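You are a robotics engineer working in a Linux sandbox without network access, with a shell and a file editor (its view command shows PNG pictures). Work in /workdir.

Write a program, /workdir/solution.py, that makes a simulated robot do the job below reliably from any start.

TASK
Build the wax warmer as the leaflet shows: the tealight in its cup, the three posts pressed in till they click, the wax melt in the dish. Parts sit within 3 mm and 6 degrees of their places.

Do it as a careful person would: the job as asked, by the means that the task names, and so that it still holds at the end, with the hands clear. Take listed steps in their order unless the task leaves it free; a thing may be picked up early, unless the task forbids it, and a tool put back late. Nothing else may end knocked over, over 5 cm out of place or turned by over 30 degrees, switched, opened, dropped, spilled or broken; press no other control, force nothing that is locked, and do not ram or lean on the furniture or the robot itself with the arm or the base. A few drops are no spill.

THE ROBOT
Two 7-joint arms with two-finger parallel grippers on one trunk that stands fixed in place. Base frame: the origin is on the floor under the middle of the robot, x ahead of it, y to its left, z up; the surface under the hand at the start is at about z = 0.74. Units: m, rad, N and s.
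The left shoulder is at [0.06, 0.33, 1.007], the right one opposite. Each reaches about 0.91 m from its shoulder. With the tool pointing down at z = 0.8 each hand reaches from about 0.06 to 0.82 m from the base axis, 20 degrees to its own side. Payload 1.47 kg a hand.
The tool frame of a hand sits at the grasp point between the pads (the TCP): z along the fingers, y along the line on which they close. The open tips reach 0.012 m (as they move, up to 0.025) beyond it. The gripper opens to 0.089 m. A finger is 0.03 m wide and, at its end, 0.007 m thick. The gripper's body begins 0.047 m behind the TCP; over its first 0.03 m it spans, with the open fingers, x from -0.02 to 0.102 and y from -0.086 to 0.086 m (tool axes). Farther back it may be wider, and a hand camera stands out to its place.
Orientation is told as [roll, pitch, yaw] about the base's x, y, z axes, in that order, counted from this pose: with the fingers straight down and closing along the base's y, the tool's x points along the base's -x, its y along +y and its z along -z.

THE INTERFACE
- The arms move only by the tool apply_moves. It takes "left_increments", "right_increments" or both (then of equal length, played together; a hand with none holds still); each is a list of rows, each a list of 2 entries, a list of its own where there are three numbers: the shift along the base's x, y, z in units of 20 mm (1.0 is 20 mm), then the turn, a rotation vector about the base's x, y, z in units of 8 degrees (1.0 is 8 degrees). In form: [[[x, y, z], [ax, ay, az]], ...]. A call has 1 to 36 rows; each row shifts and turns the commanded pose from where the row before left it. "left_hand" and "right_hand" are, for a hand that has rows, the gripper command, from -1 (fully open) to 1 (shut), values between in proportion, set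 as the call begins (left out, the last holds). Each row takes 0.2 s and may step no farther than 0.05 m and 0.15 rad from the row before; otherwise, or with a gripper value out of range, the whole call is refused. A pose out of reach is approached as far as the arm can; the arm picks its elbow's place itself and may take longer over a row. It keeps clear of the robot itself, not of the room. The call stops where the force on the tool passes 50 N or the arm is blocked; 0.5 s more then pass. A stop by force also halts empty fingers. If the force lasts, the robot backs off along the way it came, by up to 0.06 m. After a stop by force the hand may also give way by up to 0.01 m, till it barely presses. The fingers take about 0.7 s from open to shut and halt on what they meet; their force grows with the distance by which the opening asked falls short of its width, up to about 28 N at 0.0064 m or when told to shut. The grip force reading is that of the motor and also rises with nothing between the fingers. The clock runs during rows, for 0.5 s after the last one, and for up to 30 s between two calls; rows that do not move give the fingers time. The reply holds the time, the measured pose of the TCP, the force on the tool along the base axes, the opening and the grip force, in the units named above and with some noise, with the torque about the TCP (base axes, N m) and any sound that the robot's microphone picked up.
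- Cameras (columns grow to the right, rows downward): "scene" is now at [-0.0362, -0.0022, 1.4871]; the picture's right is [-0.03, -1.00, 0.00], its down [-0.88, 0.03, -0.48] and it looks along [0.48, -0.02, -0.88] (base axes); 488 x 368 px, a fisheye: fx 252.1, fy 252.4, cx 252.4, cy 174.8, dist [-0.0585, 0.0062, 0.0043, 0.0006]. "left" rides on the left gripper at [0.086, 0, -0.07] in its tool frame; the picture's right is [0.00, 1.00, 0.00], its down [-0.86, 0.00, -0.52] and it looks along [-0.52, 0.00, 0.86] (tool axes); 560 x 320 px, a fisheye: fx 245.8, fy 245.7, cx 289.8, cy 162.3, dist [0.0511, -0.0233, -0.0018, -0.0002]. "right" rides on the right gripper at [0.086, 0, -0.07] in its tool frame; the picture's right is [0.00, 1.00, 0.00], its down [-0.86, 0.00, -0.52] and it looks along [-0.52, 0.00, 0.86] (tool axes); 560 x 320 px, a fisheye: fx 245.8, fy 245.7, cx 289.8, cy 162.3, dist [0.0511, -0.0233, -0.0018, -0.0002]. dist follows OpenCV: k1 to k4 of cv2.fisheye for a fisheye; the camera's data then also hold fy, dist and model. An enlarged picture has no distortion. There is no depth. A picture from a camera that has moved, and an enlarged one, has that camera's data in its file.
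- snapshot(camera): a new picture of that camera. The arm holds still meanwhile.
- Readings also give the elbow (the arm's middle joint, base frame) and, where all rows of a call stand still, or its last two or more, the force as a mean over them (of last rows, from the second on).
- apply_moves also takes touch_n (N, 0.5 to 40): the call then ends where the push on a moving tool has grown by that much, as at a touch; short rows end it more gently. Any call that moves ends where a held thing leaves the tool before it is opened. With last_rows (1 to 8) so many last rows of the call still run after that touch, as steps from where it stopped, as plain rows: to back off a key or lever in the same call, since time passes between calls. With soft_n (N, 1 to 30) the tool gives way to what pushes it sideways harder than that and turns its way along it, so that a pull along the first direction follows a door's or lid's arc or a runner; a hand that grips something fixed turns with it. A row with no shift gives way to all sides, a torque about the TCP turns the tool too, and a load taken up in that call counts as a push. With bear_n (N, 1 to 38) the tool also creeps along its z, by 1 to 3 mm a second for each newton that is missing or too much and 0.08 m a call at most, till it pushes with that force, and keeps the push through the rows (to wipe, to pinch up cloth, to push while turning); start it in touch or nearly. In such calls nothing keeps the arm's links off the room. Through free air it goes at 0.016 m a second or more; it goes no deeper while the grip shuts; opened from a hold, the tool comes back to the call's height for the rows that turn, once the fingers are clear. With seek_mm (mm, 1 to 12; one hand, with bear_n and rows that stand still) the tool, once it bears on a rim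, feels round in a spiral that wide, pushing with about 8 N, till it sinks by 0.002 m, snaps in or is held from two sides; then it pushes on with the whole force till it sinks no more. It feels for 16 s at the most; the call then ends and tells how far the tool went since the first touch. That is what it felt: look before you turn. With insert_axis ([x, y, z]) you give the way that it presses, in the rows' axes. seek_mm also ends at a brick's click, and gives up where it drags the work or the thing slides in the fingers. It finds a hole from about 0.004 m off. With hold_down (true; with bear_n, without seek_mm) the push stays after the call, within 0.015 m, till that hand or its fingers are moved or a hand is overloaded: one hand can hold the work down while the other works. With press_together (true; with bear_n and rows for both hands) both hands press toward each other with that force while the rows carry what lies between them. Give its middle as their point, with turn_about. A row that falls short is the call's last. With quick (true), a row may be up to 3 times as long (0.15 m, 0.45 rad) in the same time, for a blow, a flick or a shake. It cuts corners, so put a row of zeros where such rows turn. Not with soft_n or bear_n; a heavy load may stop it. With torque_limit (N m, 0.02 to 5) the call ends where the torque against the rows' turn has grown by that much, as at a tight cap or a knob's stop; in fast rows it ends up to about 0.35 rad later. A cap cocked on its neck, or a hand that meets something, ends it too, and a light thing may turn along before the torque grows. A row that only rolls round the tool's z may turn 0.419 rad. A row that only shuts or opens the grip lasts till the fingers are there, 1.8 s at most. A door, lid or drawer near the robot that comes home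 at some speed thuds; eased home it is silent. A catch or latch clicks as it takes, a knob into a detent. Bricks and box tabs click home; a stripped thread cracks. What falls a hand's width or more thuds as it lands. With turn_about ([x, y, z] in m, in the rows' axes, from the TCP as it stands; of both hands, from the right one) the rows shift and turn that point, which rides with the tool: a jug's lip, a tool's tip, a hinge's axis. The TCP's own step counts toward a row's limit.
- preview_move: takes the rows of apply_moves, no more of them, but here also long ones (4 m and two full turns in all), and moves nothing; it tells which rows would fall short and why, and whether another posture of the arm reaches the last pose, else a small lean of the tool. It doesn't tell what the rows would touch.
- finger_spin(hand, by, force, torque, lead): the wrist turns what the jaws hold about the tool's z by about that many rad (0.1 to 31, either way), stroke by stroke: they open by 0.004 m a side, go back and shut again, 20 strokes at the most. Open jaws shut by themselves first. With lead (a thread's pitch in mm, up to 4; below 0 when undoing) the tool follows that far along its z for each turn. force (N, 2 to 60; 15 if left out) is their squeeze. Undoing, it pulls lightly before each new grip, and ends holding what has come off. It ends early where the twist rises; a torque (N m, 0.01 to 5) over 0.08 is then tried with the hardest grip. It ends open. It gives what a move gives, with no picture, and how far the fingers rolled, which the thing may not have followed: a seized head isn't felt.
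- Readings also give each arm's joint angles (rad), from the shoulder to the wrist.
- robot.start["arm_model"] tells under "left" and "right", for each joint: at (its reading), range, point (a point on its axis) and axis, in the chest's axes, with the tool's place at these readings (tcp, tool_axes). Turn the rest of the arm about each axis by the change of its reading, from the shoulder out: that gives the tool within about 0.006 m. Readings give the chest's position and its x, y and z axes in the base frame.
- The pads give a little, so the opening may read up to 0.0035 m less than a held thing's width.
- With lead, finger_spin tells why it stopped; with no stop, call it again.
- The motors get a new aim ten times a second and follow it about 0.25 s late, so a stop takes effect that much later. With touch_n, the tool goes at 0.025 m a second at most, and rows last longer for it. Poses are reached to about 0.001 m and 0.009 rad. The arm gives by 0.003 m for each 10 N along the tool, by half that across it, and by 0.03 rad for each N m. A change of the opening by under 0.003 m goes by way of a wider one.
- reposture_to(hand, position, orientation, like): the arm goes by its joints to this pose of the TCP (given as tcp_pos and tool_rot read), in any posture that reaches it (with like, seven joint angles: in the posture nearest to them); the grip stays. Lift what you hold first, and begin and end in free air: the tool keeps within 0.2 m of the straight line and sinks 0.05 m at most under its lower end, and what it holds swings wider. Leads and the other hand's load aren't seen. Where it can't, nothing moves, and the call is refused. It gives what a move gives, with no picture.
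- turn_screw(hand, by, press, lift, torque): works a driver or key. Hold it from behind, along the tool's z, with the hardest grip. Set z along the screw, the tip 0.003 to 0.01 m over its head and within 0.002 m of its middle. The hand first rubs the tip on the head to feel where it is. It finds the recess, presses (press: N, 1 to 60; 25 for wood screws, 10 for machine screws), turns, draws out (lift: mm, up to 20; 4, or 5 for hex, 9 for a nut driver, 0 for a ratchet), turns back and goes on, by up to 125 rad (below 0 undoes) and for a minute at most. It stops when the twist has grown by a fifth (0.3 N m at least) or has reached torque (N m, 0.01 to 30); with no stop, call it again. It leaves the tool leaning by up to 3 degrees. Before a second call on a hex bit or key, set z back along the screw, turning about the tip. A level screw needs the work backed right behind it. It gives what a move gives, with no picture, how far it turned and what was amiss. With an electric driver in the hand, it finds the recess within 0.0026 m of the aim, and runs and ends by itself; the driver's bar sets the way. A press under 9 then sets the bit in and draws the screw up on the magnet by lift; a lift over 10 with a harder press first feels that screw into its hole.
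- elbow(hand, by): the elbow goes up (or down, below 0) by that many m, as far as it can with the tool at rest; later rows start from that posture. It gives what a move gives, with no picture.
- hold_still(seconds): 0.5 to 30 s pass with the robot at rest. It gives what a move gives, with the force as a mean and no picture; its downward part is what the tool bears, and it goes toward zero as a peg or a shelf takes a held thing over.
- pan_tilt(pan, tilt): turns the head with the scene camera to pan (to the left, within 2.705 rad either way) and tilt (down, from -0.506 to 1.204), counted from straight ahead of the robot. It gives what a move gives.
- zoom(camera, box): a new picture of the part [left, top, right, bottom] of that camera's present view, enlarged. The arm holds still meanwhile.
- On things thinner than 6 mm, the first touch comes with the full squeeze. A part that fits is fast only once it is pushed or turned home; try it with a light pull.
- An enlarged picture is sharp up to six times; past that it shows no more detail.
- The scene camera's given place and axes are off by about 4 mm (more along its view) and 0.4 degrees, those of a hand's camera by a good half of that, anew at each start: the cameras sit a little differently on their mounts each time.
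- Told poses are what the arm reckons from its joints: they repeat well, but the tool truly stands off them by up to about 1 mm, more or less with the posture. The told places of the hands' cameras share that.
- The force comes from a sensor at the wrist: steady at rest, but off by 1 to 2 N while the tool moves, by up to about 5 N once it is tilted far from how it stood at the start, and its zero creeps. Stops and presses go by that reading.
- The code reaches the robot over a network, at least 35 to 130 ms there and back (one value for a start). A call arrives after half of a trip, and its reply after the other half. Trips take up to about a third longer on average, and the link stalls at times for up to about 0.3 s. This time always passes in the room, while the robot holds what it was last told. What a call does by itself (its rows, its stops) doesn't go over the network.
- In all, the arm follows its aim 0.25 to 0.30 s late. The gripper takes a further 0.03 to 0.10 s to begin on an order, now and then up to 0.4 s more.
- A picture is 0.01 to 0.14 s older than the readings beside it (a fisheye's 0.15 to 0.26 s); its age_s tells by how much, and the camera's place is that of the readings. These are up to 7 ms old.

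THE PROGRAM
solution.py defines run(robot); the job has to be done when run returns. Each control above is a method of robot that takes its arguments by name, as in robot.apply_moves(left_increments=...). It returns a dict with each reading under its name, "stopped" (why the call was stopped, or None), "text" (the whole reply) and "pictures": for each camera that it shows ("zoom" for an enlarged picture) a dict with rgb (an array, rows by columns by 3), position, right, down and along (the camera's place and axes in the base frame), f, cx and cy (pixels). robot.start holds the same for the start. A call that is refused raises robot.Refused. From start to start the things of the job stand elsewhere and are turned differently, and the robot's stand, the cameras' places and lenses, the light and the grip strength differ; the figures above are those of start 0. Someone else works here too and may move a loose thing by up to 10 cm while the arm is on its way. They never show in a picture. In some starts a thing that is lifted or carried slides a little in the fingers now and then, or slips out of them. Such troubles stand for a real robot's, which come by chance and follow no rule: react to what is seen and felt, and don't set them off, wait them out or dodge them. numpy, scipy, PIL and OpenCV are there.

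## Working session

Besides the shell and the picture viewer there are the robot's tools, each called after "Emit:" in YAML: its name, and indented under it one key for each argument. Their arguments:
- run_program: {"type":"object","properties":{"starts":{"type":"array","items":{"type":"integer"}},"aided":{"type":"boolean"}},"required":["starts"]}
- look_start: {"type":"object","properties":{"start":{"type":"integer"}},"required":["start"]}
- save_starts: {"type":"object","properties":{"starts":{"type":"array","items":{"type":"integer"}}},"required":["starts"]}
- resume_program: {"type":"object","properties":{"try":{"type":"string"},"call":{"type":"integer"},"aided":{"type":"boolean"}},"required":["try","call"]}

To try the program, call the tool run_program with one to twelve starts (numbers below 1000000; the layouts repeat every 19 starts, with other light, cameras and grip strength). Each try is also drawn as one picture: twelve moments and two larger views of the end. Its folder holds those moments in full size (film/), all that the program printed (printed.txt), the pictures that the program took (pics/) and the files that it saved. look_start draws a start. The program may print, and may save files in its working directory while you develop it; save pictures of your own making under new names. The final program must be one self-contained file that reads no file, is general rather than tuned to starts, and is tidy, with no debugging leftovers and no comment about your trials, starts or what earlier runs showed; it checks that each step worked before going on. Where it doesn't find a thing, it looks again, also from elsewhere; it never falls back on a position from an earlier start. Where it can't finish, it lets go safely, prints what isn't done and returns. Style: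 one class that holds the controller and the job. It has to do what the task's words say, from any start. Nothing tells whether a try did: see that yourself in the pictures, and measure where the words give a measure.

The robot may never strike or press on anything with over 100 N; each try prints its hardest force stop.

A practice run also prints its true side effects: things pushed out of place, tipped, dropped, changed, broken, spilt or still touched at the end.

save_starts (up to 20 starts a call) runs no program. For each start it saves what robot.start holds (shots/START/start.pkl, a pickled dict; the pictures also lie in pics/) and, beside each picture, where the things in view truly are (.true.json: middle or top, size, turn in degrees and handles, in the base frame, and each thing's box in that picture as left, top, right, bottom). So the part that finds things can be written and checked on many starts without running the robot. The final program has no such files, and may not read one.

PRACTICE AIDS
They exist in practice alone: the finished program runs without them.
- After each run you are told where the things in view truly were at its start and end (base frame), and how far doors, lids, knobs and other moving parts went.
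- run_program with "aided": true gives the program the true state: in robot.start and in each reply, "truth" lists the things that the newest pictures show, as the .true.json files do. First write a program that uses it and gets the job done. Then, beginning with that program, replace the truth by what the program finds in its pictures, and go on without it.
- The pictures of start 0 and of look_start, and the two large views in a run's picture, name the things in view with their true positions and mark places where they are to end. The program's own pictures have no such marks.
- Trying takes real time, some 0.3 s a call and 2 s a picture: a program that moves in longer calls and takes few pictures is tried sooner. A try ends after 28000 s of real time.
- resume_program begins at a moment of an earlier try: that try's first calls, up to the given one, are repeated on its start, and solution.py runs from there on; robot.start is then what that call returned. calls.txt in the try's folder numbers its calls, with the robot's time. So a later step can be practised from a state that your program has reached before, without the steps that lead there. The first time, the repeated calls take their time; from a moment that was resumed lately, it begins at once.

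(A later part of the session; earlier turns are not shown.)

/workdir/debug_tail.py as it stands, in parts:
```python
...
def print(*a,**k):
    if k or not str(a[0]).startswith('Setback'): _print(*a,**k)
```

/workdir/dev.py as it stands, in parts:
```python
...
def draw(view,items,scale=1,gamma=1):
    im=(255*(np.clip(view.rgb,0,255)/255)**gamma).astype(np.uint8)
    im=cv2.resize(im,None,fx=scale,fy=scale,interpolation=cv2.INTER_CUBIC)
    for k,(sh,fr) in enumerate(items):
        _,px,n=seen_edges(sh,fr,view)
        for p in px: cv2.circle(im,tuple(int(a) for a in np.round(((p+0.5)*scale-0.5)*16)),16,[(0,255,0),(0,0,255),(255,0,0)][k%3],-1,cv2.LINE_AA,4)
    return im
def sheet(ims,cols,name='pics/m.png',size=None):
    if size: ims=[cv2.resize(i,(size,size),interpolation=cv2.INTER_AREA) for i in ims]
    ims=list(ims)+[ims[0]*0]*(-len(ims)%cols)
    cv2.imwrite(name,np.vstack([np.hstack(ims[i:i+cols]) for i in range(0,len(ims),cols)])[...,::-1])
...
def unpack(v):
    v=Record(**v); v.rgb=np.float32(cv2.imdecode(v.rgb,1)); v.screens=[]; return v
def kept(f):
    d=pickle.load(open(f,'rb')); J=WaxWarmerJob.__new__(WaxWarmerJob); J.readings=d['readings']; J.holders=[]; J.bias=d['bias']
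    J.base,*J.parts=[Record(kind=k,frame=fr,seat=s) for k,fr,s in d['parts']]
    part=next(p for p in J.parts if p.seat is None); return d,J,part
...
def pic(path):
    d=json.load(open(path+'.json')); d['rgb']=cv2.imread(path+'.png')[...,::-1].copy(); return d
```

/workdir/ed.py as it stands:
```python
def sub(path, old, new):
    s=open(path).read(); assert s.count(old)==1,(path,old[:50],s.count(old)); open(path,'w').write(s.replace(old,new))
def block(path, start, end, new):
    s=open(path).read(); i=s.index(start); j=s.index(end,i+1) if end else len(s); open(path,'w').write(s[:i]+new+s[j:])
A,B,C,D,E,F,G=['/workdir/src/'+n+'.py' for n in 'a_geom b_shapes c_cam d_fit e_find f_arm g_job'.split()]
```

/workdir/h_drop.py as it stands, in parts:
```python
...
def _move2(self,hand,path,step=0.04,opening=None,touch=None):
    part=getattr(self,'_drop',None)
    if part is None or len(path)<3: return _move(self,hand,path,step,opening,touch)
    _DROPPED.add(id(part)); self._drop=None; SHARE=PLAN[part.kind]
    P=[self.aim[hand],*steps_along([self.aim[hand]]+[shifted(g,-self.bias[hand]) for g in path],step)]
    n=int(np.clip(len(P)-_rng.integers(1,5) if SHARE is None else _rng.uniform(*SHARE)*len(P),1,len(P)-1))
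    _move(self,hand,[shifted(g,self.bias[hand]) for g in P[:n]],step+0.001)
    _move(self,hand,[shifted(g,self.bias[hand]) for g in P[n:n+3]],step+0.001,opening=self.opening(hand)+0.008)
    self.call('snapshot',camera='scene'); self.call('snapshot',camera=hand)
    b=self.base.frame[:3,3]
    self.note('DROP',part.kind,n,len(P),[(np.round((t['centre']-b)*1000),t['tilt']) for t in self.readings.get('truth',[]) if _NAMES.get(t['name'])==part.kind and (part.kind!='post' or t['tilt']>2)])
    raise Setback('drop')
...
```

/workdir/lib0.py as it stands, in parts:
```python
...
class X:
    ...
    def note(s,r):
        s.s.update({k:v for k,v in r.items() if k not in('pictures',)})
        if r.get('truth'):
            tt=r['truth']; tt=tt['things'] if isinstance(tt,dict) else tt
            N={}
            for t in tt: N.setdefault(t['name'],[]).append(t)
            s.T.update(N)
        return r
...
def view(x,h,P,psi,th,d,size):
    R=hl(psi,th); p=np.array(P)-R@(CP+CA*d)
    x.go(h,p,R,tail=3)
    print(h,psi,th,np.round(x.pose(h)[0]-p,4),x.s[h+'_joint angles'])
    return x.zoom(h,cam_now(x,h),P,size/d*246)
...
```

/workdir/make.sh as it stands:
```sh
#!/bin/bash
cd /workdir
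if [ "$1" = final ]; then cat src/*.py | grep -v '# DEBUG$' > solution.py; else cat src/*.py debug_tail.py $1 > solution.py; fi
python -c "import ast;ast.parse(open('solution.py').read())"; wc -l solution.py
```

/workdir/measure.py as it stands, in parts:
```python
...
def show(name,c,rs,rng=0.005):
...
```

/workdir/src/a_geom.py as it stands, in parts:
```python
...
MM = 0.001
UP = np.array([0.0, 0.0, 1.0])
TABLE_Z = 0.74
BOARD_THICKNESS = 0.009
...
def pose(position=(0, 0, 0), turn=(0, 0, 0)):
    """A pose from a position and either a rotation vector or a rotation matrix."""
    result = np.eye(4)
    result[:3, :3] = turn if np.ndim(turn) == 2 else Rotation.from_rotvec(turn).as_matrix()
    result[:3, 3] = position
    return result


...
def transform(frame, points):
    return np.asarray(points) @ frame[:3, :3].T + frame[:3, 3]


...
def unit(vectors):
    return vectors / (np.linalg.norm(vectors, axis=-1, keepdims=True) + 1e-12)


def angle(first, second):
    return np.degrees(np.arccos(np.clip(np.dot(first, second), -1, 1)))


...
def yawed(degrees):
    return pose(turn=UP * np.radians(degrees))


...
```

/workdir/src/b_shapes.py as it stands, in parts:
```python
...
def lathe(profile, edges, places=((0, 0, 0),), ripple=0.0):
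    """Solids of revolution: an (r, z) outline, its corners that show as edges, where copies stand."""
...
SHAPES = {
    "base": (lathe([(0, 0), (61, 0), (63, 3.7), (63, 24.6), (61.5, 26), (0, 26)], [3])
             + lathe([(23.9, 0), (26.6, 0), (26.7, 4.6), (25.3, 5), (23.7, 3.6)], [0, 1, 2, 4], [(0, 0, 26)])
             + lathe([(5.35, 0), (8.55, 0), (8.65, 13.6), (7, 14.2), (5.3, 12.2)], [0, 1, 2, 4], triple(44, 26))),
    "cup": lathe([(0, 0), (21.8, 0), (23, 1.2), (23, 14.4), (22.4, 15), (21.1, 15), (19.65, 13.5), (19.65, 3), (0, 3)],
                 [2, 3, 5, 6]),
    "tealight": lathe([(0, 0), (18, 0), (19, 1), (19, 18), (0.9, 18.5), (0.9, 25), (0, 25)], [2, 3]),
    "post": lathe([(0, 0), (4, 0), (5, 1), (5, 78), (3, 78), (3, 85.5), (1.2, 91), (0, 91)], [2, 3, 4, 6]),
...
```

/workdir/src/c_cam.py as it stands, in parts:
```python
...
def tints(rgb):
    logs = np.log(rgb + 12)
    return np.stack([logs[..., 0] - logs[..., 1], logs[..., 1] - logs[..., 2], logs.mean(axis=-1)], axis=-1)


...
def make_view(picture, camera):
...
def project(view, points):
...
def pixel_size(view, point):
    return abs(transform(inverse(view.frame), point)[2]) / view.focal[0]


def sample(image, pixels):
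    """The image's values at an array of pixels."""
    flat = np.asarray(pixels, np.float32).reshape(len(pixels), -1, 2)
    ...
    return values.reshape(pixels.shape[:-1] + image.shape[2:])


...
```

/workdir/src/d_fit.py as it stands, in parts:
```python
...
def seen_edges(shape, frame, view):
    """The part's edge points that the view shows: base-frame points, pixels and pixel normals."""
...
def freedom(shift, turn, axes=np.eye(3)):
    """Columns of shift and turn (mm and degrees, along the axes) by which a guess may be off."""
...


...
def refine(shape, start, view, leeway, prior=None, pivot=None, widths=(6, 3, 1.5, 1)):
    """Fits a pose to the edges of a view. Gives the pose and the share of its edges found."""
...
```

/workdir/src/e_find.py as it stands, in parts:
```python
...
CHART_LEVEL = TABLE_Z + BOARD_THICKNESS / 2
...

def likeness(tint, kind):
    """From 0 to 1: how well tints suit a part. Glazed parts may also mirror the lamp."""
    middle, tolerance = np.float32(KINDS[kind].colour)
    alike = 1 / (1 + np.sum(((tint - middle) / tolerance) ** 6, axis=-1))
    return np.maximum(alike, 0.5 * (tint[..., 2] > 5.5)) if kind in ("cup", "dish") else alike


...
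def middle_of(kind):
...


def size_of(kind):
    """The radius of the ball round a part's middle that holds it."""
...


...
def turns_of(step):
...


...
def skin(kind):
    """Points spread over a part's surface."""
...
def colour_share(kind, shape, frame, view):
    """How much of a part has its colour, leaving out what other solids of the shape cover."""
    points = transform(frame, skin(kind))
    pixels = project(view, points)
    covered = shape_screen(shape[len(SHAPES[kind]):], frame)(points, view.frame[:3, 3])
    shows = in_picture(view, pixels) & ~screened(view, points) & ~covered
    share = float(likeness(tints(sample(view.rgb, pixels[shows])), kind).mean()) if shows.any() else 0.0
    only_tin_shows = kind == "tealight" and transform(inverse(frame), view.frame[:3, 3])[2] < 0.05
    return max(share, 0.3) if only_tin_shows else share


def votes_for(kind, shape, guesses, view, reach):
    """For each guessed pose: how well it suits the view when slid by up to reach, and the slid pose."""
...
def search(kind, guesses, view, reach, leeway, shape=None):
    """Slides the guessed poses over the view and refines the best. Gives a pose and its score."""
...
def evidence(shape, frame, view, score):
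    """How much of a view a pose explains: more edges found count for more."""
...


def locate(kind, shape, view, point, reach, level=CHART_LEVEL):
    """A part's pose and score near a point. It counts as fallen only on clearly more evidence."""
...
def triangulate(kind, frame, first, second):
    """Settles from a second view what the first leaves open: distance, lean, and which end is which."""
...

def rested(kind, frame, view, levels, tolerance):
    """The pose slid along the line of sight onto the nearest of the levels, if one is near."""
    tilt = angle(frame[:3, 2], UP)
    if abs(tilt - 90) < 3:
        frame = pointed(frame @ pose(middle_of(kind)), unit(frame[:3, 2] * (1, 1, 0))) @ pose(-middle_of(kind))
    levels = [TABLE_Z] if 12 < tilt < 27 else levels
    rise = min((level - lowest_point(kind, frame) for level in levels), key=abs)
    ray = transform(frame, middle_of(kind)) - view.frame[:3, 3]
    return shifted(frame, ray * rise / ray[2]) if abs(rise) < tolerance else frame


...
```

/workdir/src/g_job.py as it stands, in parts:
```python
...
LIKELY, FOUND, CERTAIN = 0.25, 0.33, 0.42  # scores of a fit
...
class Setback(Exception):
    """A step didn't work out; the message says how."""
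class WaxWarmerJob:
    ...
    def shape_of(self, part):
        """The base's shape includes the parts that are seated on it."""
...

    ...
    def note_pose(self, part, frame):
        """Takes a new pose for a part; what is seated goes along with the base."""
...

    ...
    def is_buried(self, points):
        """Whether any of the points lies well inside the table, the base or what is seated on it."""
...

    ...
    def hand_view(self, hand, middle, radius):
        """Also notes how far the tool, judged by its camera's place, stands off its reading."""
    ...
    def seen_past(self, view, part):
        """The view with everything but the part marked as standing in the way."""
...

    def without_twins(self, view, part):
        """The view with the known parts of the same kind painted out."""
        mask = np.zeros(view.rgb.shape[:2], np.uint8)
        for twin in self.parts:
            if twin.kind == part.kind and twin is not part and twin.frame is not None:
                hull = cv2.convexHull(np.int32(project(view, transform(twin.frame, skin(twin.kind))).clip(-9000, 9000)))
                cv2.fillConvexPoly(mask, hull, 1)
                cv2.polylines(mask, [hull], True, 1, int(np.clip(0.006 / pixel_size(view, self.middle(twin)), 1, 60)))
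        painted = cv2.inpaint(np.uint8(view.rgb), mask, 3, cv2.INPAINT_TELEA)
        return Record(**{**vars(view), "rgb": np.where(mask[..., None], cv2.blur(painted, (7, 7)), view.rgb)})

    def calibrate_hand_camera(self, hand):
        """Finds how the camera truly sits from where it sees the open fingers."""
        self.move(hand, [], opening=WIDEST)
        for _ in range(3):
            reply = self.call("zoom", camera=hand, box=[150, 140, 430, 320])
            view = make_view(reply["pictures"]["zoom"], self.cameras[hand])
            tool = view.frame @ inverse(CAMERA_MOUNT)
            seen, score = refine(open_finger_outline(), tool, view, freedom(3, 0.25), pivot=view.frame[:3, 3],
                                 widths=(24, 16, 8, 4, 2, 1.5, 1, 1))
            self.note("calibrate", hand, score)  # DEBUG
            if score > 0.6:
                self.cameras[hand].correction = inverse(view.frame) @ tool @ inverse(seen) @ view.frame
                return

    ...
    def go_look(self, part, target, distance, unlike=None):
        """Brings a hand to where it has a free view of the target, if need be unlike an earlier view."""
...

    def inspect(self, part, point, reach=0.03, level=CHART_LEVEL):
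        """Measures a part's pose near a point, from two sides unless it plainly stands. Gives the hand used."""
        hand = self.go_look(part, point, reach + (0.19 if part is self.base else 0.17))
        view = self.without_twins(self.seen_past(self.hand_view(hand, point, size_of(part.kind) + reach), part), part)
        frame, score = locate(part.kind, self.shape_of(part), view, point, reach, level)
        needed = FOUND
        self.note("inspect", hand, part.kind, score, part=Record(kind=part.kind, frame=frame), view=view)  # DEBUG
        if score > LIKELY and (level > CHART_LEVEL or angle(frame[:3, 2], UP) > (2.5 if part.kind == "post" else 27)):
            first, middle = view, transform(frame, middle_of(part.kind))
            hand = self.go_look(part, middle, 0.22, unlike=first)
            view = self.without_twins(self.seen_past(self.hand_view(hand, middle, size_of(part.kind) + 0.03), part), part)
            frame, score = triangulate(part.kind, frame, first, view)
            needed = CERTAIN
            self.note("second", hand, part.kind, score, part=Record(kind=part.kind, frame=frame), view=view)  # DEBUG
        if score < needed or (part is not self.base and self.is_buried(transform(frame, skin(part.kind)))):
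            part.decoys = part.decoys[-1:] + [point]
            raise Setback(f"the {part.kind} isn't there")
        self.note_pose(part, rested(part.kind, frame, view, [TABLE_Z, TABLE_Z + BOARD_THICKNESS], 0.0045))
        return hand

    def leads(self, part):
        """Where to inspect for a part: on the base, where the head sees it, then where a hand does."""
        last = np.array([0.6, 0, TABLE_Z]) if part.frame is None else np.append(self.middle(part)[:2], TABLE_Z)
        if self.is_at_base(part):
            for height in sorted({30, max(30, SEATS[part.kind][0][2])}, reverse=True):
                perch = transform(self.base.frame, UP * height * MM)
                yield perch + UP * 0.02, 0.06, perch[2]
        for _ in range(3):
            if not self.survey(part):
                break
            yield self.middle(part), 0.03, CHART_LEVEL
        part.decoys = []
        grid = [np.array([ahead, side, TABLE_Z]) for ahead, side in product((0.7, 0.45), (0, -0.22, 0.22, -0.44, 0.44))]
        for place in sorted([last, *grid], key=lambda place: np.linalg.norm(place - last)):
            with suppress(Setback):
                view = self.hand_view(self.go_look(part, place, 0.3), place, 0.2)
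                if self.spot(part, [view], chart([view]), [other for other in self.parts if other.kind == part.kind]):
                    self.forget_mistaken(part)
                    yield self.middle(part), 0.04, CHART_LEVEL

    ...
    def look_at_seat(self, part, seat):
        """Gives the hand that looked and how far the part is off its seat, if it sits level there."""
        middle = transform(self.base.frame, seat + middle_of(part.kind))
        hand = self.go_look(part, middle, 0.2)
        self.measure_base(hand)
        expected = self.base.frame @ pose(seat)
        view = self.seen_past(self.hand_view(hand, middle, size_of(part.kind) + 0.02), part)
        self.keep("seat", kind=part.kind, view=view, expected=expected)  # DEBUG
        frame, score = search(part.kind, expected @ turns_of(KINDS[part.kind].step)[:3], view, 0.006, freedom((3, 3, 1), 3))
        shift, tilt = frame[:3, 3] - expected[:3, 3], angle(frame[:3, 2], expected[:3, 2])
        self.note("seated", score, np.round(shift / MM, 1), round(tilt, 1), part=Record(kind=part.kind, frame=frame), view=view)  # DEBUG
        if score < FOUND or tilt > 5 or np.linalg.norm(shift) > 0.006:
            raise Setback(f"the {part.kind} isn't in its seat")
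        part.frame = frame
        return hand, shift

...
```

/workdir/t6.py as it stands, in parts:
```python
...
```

View /workdir/pics/m.png

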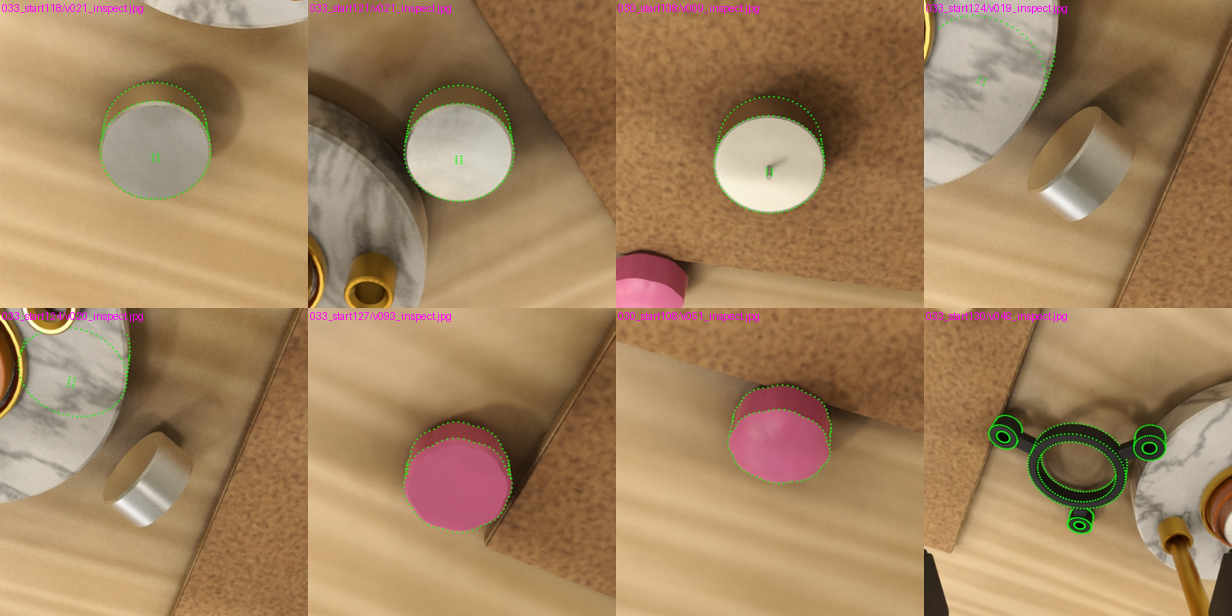

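```bash
cd /workdir && cat h_flip.py; cat > t14.py <<'P'
from dev import *
import os
def variety(kind, frame, view):
    across=np.moveaxis(np.mgrid[-12:12:0.5,-12:12:0.5],0,-1).reshape(-1,2); 
    r={'tealight':6,'melt':11}[kind]; h={'tealight':20,'melt':13}[kind]
    across=across[np.linalg.norm(across,axis=1)<r]
    pts=transform(frame,np.c_[across,np.full(len(across),h)]*MM)
    b=tints(sample(cv2.GaussianBlur(view.rgb,(0,0),0.5*MM/pixel_size(view,pts[0])),project(view,pts)))[:,2]
    return np.ptp(b), b.std()
TR={}
for s in range(19):
    TR[s]={t['name']:t for f in glob.glob(f'shots/{s}/pics/*.true.json') for t in json.load(open(f))['things']}
def first_view(d,p,after=0):
    for j in sorted(glob.glob(d+'/pics/*_zoom.json')):
        if int(os.path.basename(j)[:3])<after: continue
        c=json.load(open(j)); r=np.array(p)-c['position']
        if 0.17<np.linalg.norm(r)<0.28 and angle(unit(r),c['along'])<4.5:
            return make_view(pic(j[:-5]),Record(correction=np.eye(4),gains=np.float32([1,1,1])))
for name,kind in(('white tealight','tealight'),('flower wax melt','melt')):
    out=[]
    for d in sorted(glob.glob('runs/02[459]_*')+glob.glob('runs/03[023]_*')):
        t=TR[int(d.split('start')[1])%19].get(name)
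        if not t: continue
        v=first_view(d,t['centre'])
        if v is None: continue
        f,sc=locate(kind,SHAPES[kind],v,np.array(t['centre']),0.012)
        if sc>0.4: out.append(variety(kind,f,v))
    out=np.array(out); print(kind,len(out),np.round(np.sort(out[:,0]),2),np.round(np.sort(out[:,1]),3),flush=True)
for d,kind,p in (('118','tealight',(.742-.110,-.137-.007,.75)),('121','tealight',(.572-.007,.077-.087,.75)),('115','tealight',(.563+.052,-.018-.103,.75)),('127','melt',(.587-.088,.001-.120,.75))):
    v=first_view('runs/033_start'+d,p)
    if v is None: print(d,'none'); continue
    f,sc=locate(kind,SHAPES[kind],v,np.array(p),0.012); print(d,kind,sc,variety(kind,f,v))
P
timeout 570 python t14.py
```

```text
KS=('tealight','dish','melt')
_plan=WaxWarmerJob.plan; _fp=WaxWarmerJob.free_places
def _goals(self,part,tilts):
    out=[]
    for tilt in tilts:
        a=pose(turn=(0,np.radians(tilt),0))@pose(-middle_of(part.kind)); a=shifted(a,UP*(0.04*(abs(tilt)==112)-lowest_point(part.kind,a)))
        spots=[np.append(transform(g.frame,middle_of(part.kind))[:2],TABLE_Z) for g in _fp(self,part)[:3]]
        out+=[Record(seat=None,frame=pose(s)@yawed(t)@a) for t in (0,50,-50) for s in spots[:2]]
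    return out
def _plan2(self,part,goals,hands):
    t=getattr(self,'_tilts',None)
    return _plan(self,part,_goals(self,part,t) if t and goals[0].seat is not None else goals,hands)
WaxWarmerJob.plan=_plan2
def _tilt(self,part):
    for h in HANDS: self.park(h)
    T=[t for t in self.call('snapshot',camera='scene')['truth'] if _NAMES.get(t['name'])==part.kind]
    self.note('STATE',part.kind,[(t['centre'],t['tilt']) for t in T]); return T[0]['tilt'] if T else -1
def _build(self):
    self.get_ready()
    for part in self.parts:
        if part.kind not in KS: continue
        for tilts in (((-112,112),(-112,112)) if part.kind=='dish' else ((-79,),(-140,-160),(-140,-160))):
            self._tilts=tilts; self.attempt(self.bring,part)
            if _tilt(self,part)>130: break
        self.note('NOW RECOVER'); self._tilts=None
        if part.kind in('cup',): self.note('INSTALLED',self.install(part))
        else:
            self._tilts=(0,)
            for _ in range(4):
                self.attempt(self.bring,part)
                if 0<=_tilt(self,part)<10: break
WaxWarmerJob.build=_build
tealight 37 [0.42 0.42 0.42 0.43 0.44 0.44 0.45 0.45 0.46 0.46 0.47 0.47 0.48 0.48 0.49 0.49 0.5  0.5  0.5  0.53 0.55 0.55 0.56 0.56 0.57 0.58 0.58 0.58 0.59 0.59 0.6  0.62 0.63 0.63 0.63 0.64 0.67] [0.081 0.083 0.089 0.089 0.09  0.09  0.09  0.091 0.093 0.093 0.093 0.095 0.097 0.1   0.102 0.103 0.104 0.105 0.106 0.107 0.107 0.112 0.113 0.113 0.114 0.116 0.116 0.118 0.118 0.12  0.121 0.122 0.123
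 0.124 0.126 0.128 0.131]
melt 30 [0.25 0.25 0.28 0.28 0.29 0.3  0.3  0.31 0.31 0.31 0.31 0.31 0.31 0.32 0.32 0.34 0.34 0.35 0.36 0.36 0.36 0.39 0.4  0.43 0.45 0.45 0.49 0.49 0.5  0.52] [0.058 0.06  0.06  0.064 0.066 0.066 0.068 0.068 0.069 0.07  0.07  0.071 0.072 0.073 0.076 0.08  0.082 0.082 0.084 0.086 0.088 0.094 0.098 0.116 0.12  0.127 0.129 0.135 0.135 0.14 ]
118 none
121 none
115 tealight 0.4781931302605019 (np.float32(0.08796215), np.float32(0.025289306))
127 melt 0.7347912666551684 (np.float32(0.047968388), np.float32(0.007945554))
```

```bash
cd /workdir && python - <<'P'
from ed import *
sub(E,'''def rested(kind''','''def overturned_if_plain(kind, frame, view):
    """The pose turned over if a plain underside shows where the wick or the melt's dome should."""
    if kind not in TOP_FACES or angle(frame[:3, 2], unit(view.frame[:3, 3] - frame[:3, 3])) > 65:
        return frame
    radius, height = TOP_FACES[kind]
    spoke = np.linspace((0, 0, height), (radius, 0, height), 16) * MM
    pixels = project(view, np.array([transform(frame @ turn, spoke) for turn in turns_of(10)]))
    smooth = cv2.GaussianBlur(view.rgb, (0, 0), 0.5 * MM / pixel_size(view, frame[:3, 3]))
    is_plain = np.ptp(tints(sample(smooth, pixels))[..., 2]) < 0.16
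    return frame @ pose(spoke[0], (np.pi, 0, 0)) if is_plain else frame


def rested(kind''')
sub(E,'''

def likeness(''','''TOP_FACES = {"tealight": (7, 18), "melt": (11, 13)}  # radius and height, in mm


def likeness(''')
block(G,'    def without_twins','    def calibrate_hand','''    def without_twins(self, view, part, level=CHART_LEVEL):
        """The view with known things that look like the part painted out; the base is as white as the tealight."""
        kinds = (part.kind, "base") if part.kind == "tealight" and level == CHART_LEVEL else (part.kind,)
        mask = np.zeros(view.rgb.shape[:2], np.uint8)
        for twin in (self.base, *self.parts):
            if twin.kind in kinds and twin is not part and twin.frame is not None:
                hull = cv2.convexHull(np.int32(project(view, transform(twin.frame, skin(twin.kind))).clip(-9000, 9000)))
                cv2.fillConvexPoly(mask, hull, 1)
                cv2.polylines(mask, [hull], True, 1, int(np.clip(0.006 / pixel_size(view, self.middle(twin)), 1, 60)))
        painted = cv2.inpaint(np.uint8(view.rgb.clip(0, 255)), mask, 3, cv2.INPAINT_TELEA)
        return Record(**{**vars(view), "rgb": np.where(mask[..., None], cv2.blur(painted, (7, 7)), view.rgb)})

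''')
block(G,'    def inspect(','    def leads','''    def inspect(self, part, point, reach=0.03, level=CHART_LEVEL):
        """Measures a part's pose near a point, from two sides unless it plainly stands. Gives the hand used."""
        def close_view(middle, margin):
            view = self.hand_view(hand, middle, size_of(part.kind) + margin)
            return self.without_twins(self.seen_past(view, part), part, level)

        hand = self.go_look(part, point, reach + (0.19 if part is self.base else 0.17))
        first = view = close_view(point, reach)
        frame, score = locate(part.kind, self.shape_of(part), view, point, reach, level)
        needed = FOUND
        self.note("inspect", hand, part.kind, score, part=Record(kind=part.kind, frame=frame), view=view)  # DEBUG
        if score > LIKELY and (level > CHART_LEVEL or angle(frame[:3, 2], UP) > (2.5 if part.kind == "post" else 27)):
            middle = transform(frame, middle_of(part.kind))
            hand = self.go_look(part, middle, 0.22, unlike=first)
            view = close_view(middle, 0.03)
            frame, score = triangulate(part.kind, frame, first, view)
            frame, needed = overturned_if_plain(part.kind, frame, first), CERTAIN
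            self.note("second", hand, part.kind, score, part=Record(kind=part.kind, frame=frame), view=view)  # DEBUG
        if score < needed or (part is not self.base and self.is_buried(transform(frame, skin(part.kind)))):
            part.decoys = part.decoys[-1:] + [point]
            raise Setback(f"the {part.kind} isn't there")
        frame = overturned_if_plain(part.kind, frame, view)
        self.note_pose(part, rested(part.kind, frame, view, [TABLE_Z, TABLE_Z + BOARD_THICKNESS], 0.0045))
        self.note("final", part=part)  # DEBUG
        return hand

''')
P
sed -i "s/'side','sidebase'))/'side','sidebase','final'))/" brief.sh
cat > t15.py <<'P'
from dev import *
import os
d,J,part=kept('runs/033_start124/k087_seat.pkl'); p=np.array([.668,-.156,.759]); ims=[]
for j in sorted(glob.glob('runs/033_start124/pics/*_zoom.json')):
    c=json.load(open(j)); r=p-c['position']
    if 0.17<np.linalg.norm(r)<0.28 and angle(unit(r),c['along'])<4.5:
        v=make_view(pic(j[:-5]),Record(correction=np.eye(4),gains=np.float32([1,1,1]))); t=time.time()
        v=J.without_twins(J.seen_past(v,part),part); t=time.time()-t
        f,sc=locate('tealight',SHAPES['tealight'],v,p,0.03); g=overturned_if_plain('tealight',f,v)
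        print(j[-13:],round(sc,2),f[:3,2],g[:3,2],colour_share('tealight',SHAPES['tealight'],f,v),round(t,2)); ims.append(draw(v,[(SHAPES['tealight'],f)]))
sheet(ims[:4],4,size=300)
P
python t15.py
```

```text
117_zoom.json 0.2 [0.0219 0.3066 0.9516] [0.0219 0.3066 0.9516] 0.3079862594604492 0.1
129_zoom.json 0.26 [-0.4062 -0.9138  0.0045] [-0.4062 -0.9138  0.0045] 0.37430042028427124 0.08
180_zoom.json 0.2 [-0.0002  0.3106  0.9505] [-0.0002  0.3106  0.9505] 0.29651153087615967 0.08
219_zoom.json 0.2 [0.061  0.2965 0.9531] [0.061  0.2965 0.9531] 0.3378930985927582 0.09
258_zoom.json 0.18 [0.0463 0.2998 0.9529] [0.0463 0.2998 0.9529] 0.31194862723350525 0.09
300_zoom.json 0.19 [0.003  0.31   0.9507] [0.003  0.31   0.9507] 0.30661800503730774 0.08
352_zoom.json 0.2 [-0.002   0.3155  0.9489] [-0.002   0.3155  0.9489] 0.2981623709201813 0.08
389_zoom.json 0.18 [0.044  0.2523 0.9666] [0.044  0.2523 0.9666] 0.2828289866447449 0.08
416_zoom.json 0.19 [0.0292 0.304  0.9522] [0.0292 0.304  0.9522] 0.2994578182697296 0.08
426_zoom.json 0.27 [-0.4098 -0.9122  0.0042] [-0.4098 -0.9122  0.0042] 0.39019328355789185 0.04
474_zoom.json 0.21 [0.0043 0.3059 0.952 ] [0.0043 0.3059 0.952 ] 0.31803762912750244 0.05
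511_zoom.json 0.26 [-0.4077 -0.9131  0.0082] [-0.4077 -0.9131  0.0082] 0.3883015215396881 0.07
538_zoom.json 0.17 [0.0672 0.285  0.9562] [0.0672 0.285  0.9562] 0.30476418137550354 0.08
567_zoom.json 0.18 [0.0209 0.3093 0.9507] [0.0209 0.3093 0.9507] 0.29268378019332886 0.07
```

View /workdir/pics/m.png

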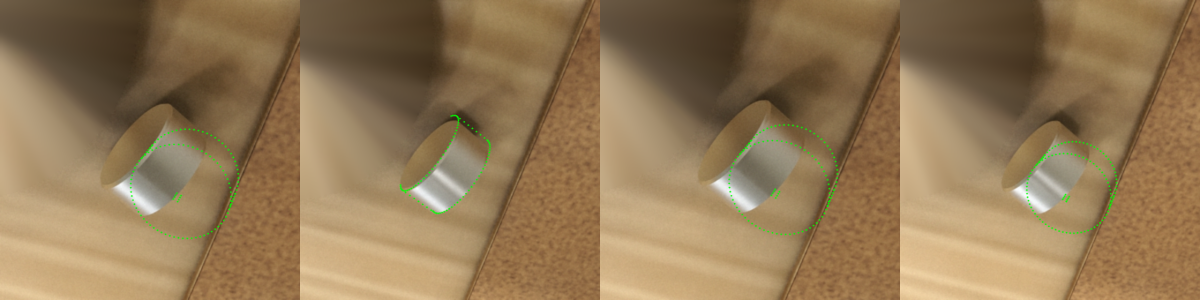

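```bash
cd /workdir && cat > t16.py <<'P'
from dev import *
d,J,part=kept('runs/033_start124/k087_seat.pkl'); p=np.array([.668,-.156,.759]); ims=[]
for n in (117,129):
    v0=make_view(pic(f'runs/033_start124/pics/{n}_zoom'),Record(correction=np.eye(4),gains=np.float32([1,1,1])))
    v=J.without_twins(J.seen_past(v0,part),part); R=[]
    for az in range(0,360,10):
        g=pose(p)@yawed(az)@pose(turn=(0,np.pi/2,0))@pose(-middle_of('tealight'))
        f,sc=search('tealight',[g],v,0.008,freedom((6,6,3),8)); vote=next(votes_for('tealight',SHAPES['tealight'],[g],v,0.008))[0]
        R.append((evidence(SHAPES['tealight'],f,v,sc),sc,az,vote,refine(SHAPES['tealight'],f,v,freedom(1,1),widths=(1,))[1],len(seen_edges(SHAPES['tealight'],f,v)[0]),f))
    R.sort(key=lambda r:-r[0])
    for r in R[:5]: print(n,np.round(r[:6],2),r[6][:3,2])
    ims+=[draw(v0,[(SHAPES['tealight'],r[6])]) for r in R[:2]]
sheet(ims[:4],4,size=300)
P
python t16.py
```

```text
117 [  3.5    0.29 230.     0.5    0.39  90.  ] [-0.4344 -0.8981  0.0688]
117 [  3.39   0.29 240.     0.68   0.39  91.  ] [-0.4313 -0.8995  0.0694]
117 [  3.21   0.28 250.     0.66   0.38  92.  ] [-0.4235 -0.9034  0.0678]
117 [  2.62   0.28 260.     0.49   0.38  92.  ] [-0.41   -0.9098  0.0651]
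117 [  1.59   0.26  60.     0.65   0.37 125.  ] [ 0.4601  0.8873 -0.0311]
129 [ 21.9    0.43  80.     0.5    0.49 125.  ] [0.4553 0.8901 0.02  ]
129 [ 21.88   0.43  70.     0.68   0.49 125.  ] [0.4557 0.8899 0.0201]
129 [ 21.84   0.42  60.     0.67   0.49 125.  ] [0.456  0.8897 0.0201]
129 [  8.65   0.34 260.     0.5    0.4   92.  ] [-0.3971 -0.9157  0.0616]
129 [  7.93   0.34 250.     0.68   0.39  92.  ] [-0.4019 -0.9137  0.0598]
```

View /workdir/pics/m.png

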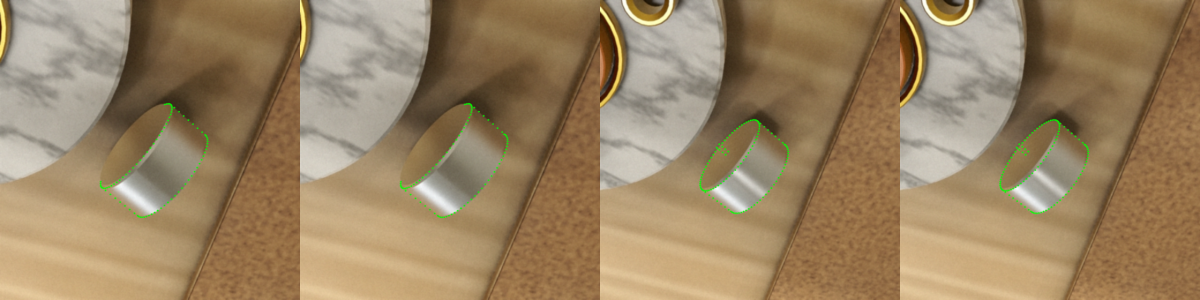

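```bash
cd /workdir && python - <<'P'
from ed import *
sub(B,'lathe([(0, 0), (18, 0), (19, 1), (19, 18), (0.9, 18.5), (0.9, 25), (0, 25)], [2, 3])','lathe([(0, 0.3), (19, 0.6), (19, 18), (0.9, 18.5), (0.9, 25), (0, 25)], [1, 2])')
sub(E,'return max(share, 0.3) if only_tin_shows else share','return 2 * share if only_tin_shows else share')
sub(G,'''        shift, tilt = frame[:3, 3] - expected[:3, 3], angle(frame[:3, 2], expected[:3, 2])
''','''        frame = overturned_if_plain(part.kind, frame, view)
        shift, tilt = frame[:3, 3] - expected[:3, 3], angle(frame[:3, 2], expected[:3, 2])
''')
P
python t15.py | head -6
cat > t17.py <<'P'
from dev import *
out={}
ptp=np.ptp
def spy(a): out.setdefault(k,[]).append(float(ptp(a))); return ptp(a)
np.ptp=spy; SC={}
for f in sorted(glob.glob('runs/029*/k*_seat.pkl')+glob.glob('runs/03[02]*/k*_seat.pkl')+glob.glob('runs/02[14]*/k*_seat.pkl')):
    d=pickle.load(open(f,'rb')); k=d['kind']
    if k not in TOP_FACES: continue
    d,J,part=kept(f); v=J.seen_past(unpack(d['view']),part)
    fr,sc=search(k,d['expected']@turns_of(15)[:3],v,0.006,freedom((3,3,1),3))
    if sc>FOUND: overturned_if_plain(k,fr,v); SC.setdefault(k,[]).append(sc)
for k in out: print(k,np.round(np.sort(out[k]),2),np.round(np.sort(SC[k])[:5],2))
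P
python t17.py; python t6.py 'runs/030*/k06*_held.pkl' tealight
```

```text
117_zoom.json 0.35 [-0.4545 -0.8903  0.0268] [-0.4545 -0.8903  0.0268] 0.6160394549369812 0.09
129_zoom.json 0.36 [-0.4503 -0.8925  0.0261] [-0.4503 -0.8925  0.0261] 0.7166488766670227 0.09
180_zoom.json 0.34 [-0.4527 -0.8912  0.0264] [-0.4527 -0.8912  0.0264] 0.6159471273422241 0.08
219_zoom.json 0.36 [-0.4572 -0.8889  0.0284] [-0.4572 -0.8889  0.0284] 0.7349914908409119 0.09
258_zoom.json 0.35 [-0.4536 -0.8908  0.0274] [-0.4536 -0.8908  0.0274] 0.6599516272544861 0.06
300_zoom.json 0.35 [-0.4541 -0.8906  0.026 ] [-0.4541 -0.8906  0.026 ] 0.6342039704322815 0.07
tealight [0.36 0.41 0.42 0.42 0.42 0.43 0.44 0.44 0.44 0.45 0.45 0.45 0.46 0.46 0.46 0.46 0.46 0.47 0.47 0.47 0.48 0.48 0.48 0.48 0.48 0.48 0.49 0.49 0.5  0.52 0.52 0.53 0.53 0.54 0.55 0.55 0.77] [0.39 0.75 0.75 0.76 0.76]
melt [0.15 0.17 0.17 0.17 0.19 0.19 0.19 0.19 0.19 0.19 0.2  0.2  0.2  0.2  0.22 0.23 0.24 0.24 0.24 0.24 0.24 0.24 0.25 0.25 0.25 0.25 0.27 0.27 0.27 0.28 0.28 0.28 0.28 0.28 0.28 0.29 0.3  0.31 0.36] [0.69 0.7  0.71 0.73 0.73]
('tealight', 0) 8 [1.  1.2 0.5] [1.9 2.  1.4]
('tealight', 1) 8 [1.1 1.2 0.5] [1.9 1.8 1.4]
```

```bash
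cd /workdir && python - <<'P'
from ed import *
sub(E,'''TOP_FACES = {"tealight": (7, 18), "melt": (11, 13)}  # radius and height, in mm
''','''
# Top faces: their radius and height (mm), and the least span of log(brightness) that they show.
TOP_FACES = {"tealight": (7, 18, 0.2), "melt": (11, 13, 0.075)}
''')
sub(E,'radius, height = TOP_FACES[kind]','radius, height, least_span = TOP_FACES[kind]')
sub(E,'[..., 2]) < 0.16','[..., 2]) < least_span')
P
sed -i 's/^PLAN=.*/PLAN=dict(tealight=None)/' h_drop.py
cp h_drop.py h_drop2.py; sed -i 's/_rng.integers(1,5)/_rng.integers(3,5)/' h_drop2.py; cat >> h_drop2.py <<'P'
_inst=WaxWarmerJob.install
WaxWarmerJob.install=lambda s,p:p.kind in('cup','tealight') and _inst(s,p)
TRIES=6
P
./make.sh h_drop2.py
```

```text
1585 solution.py
```

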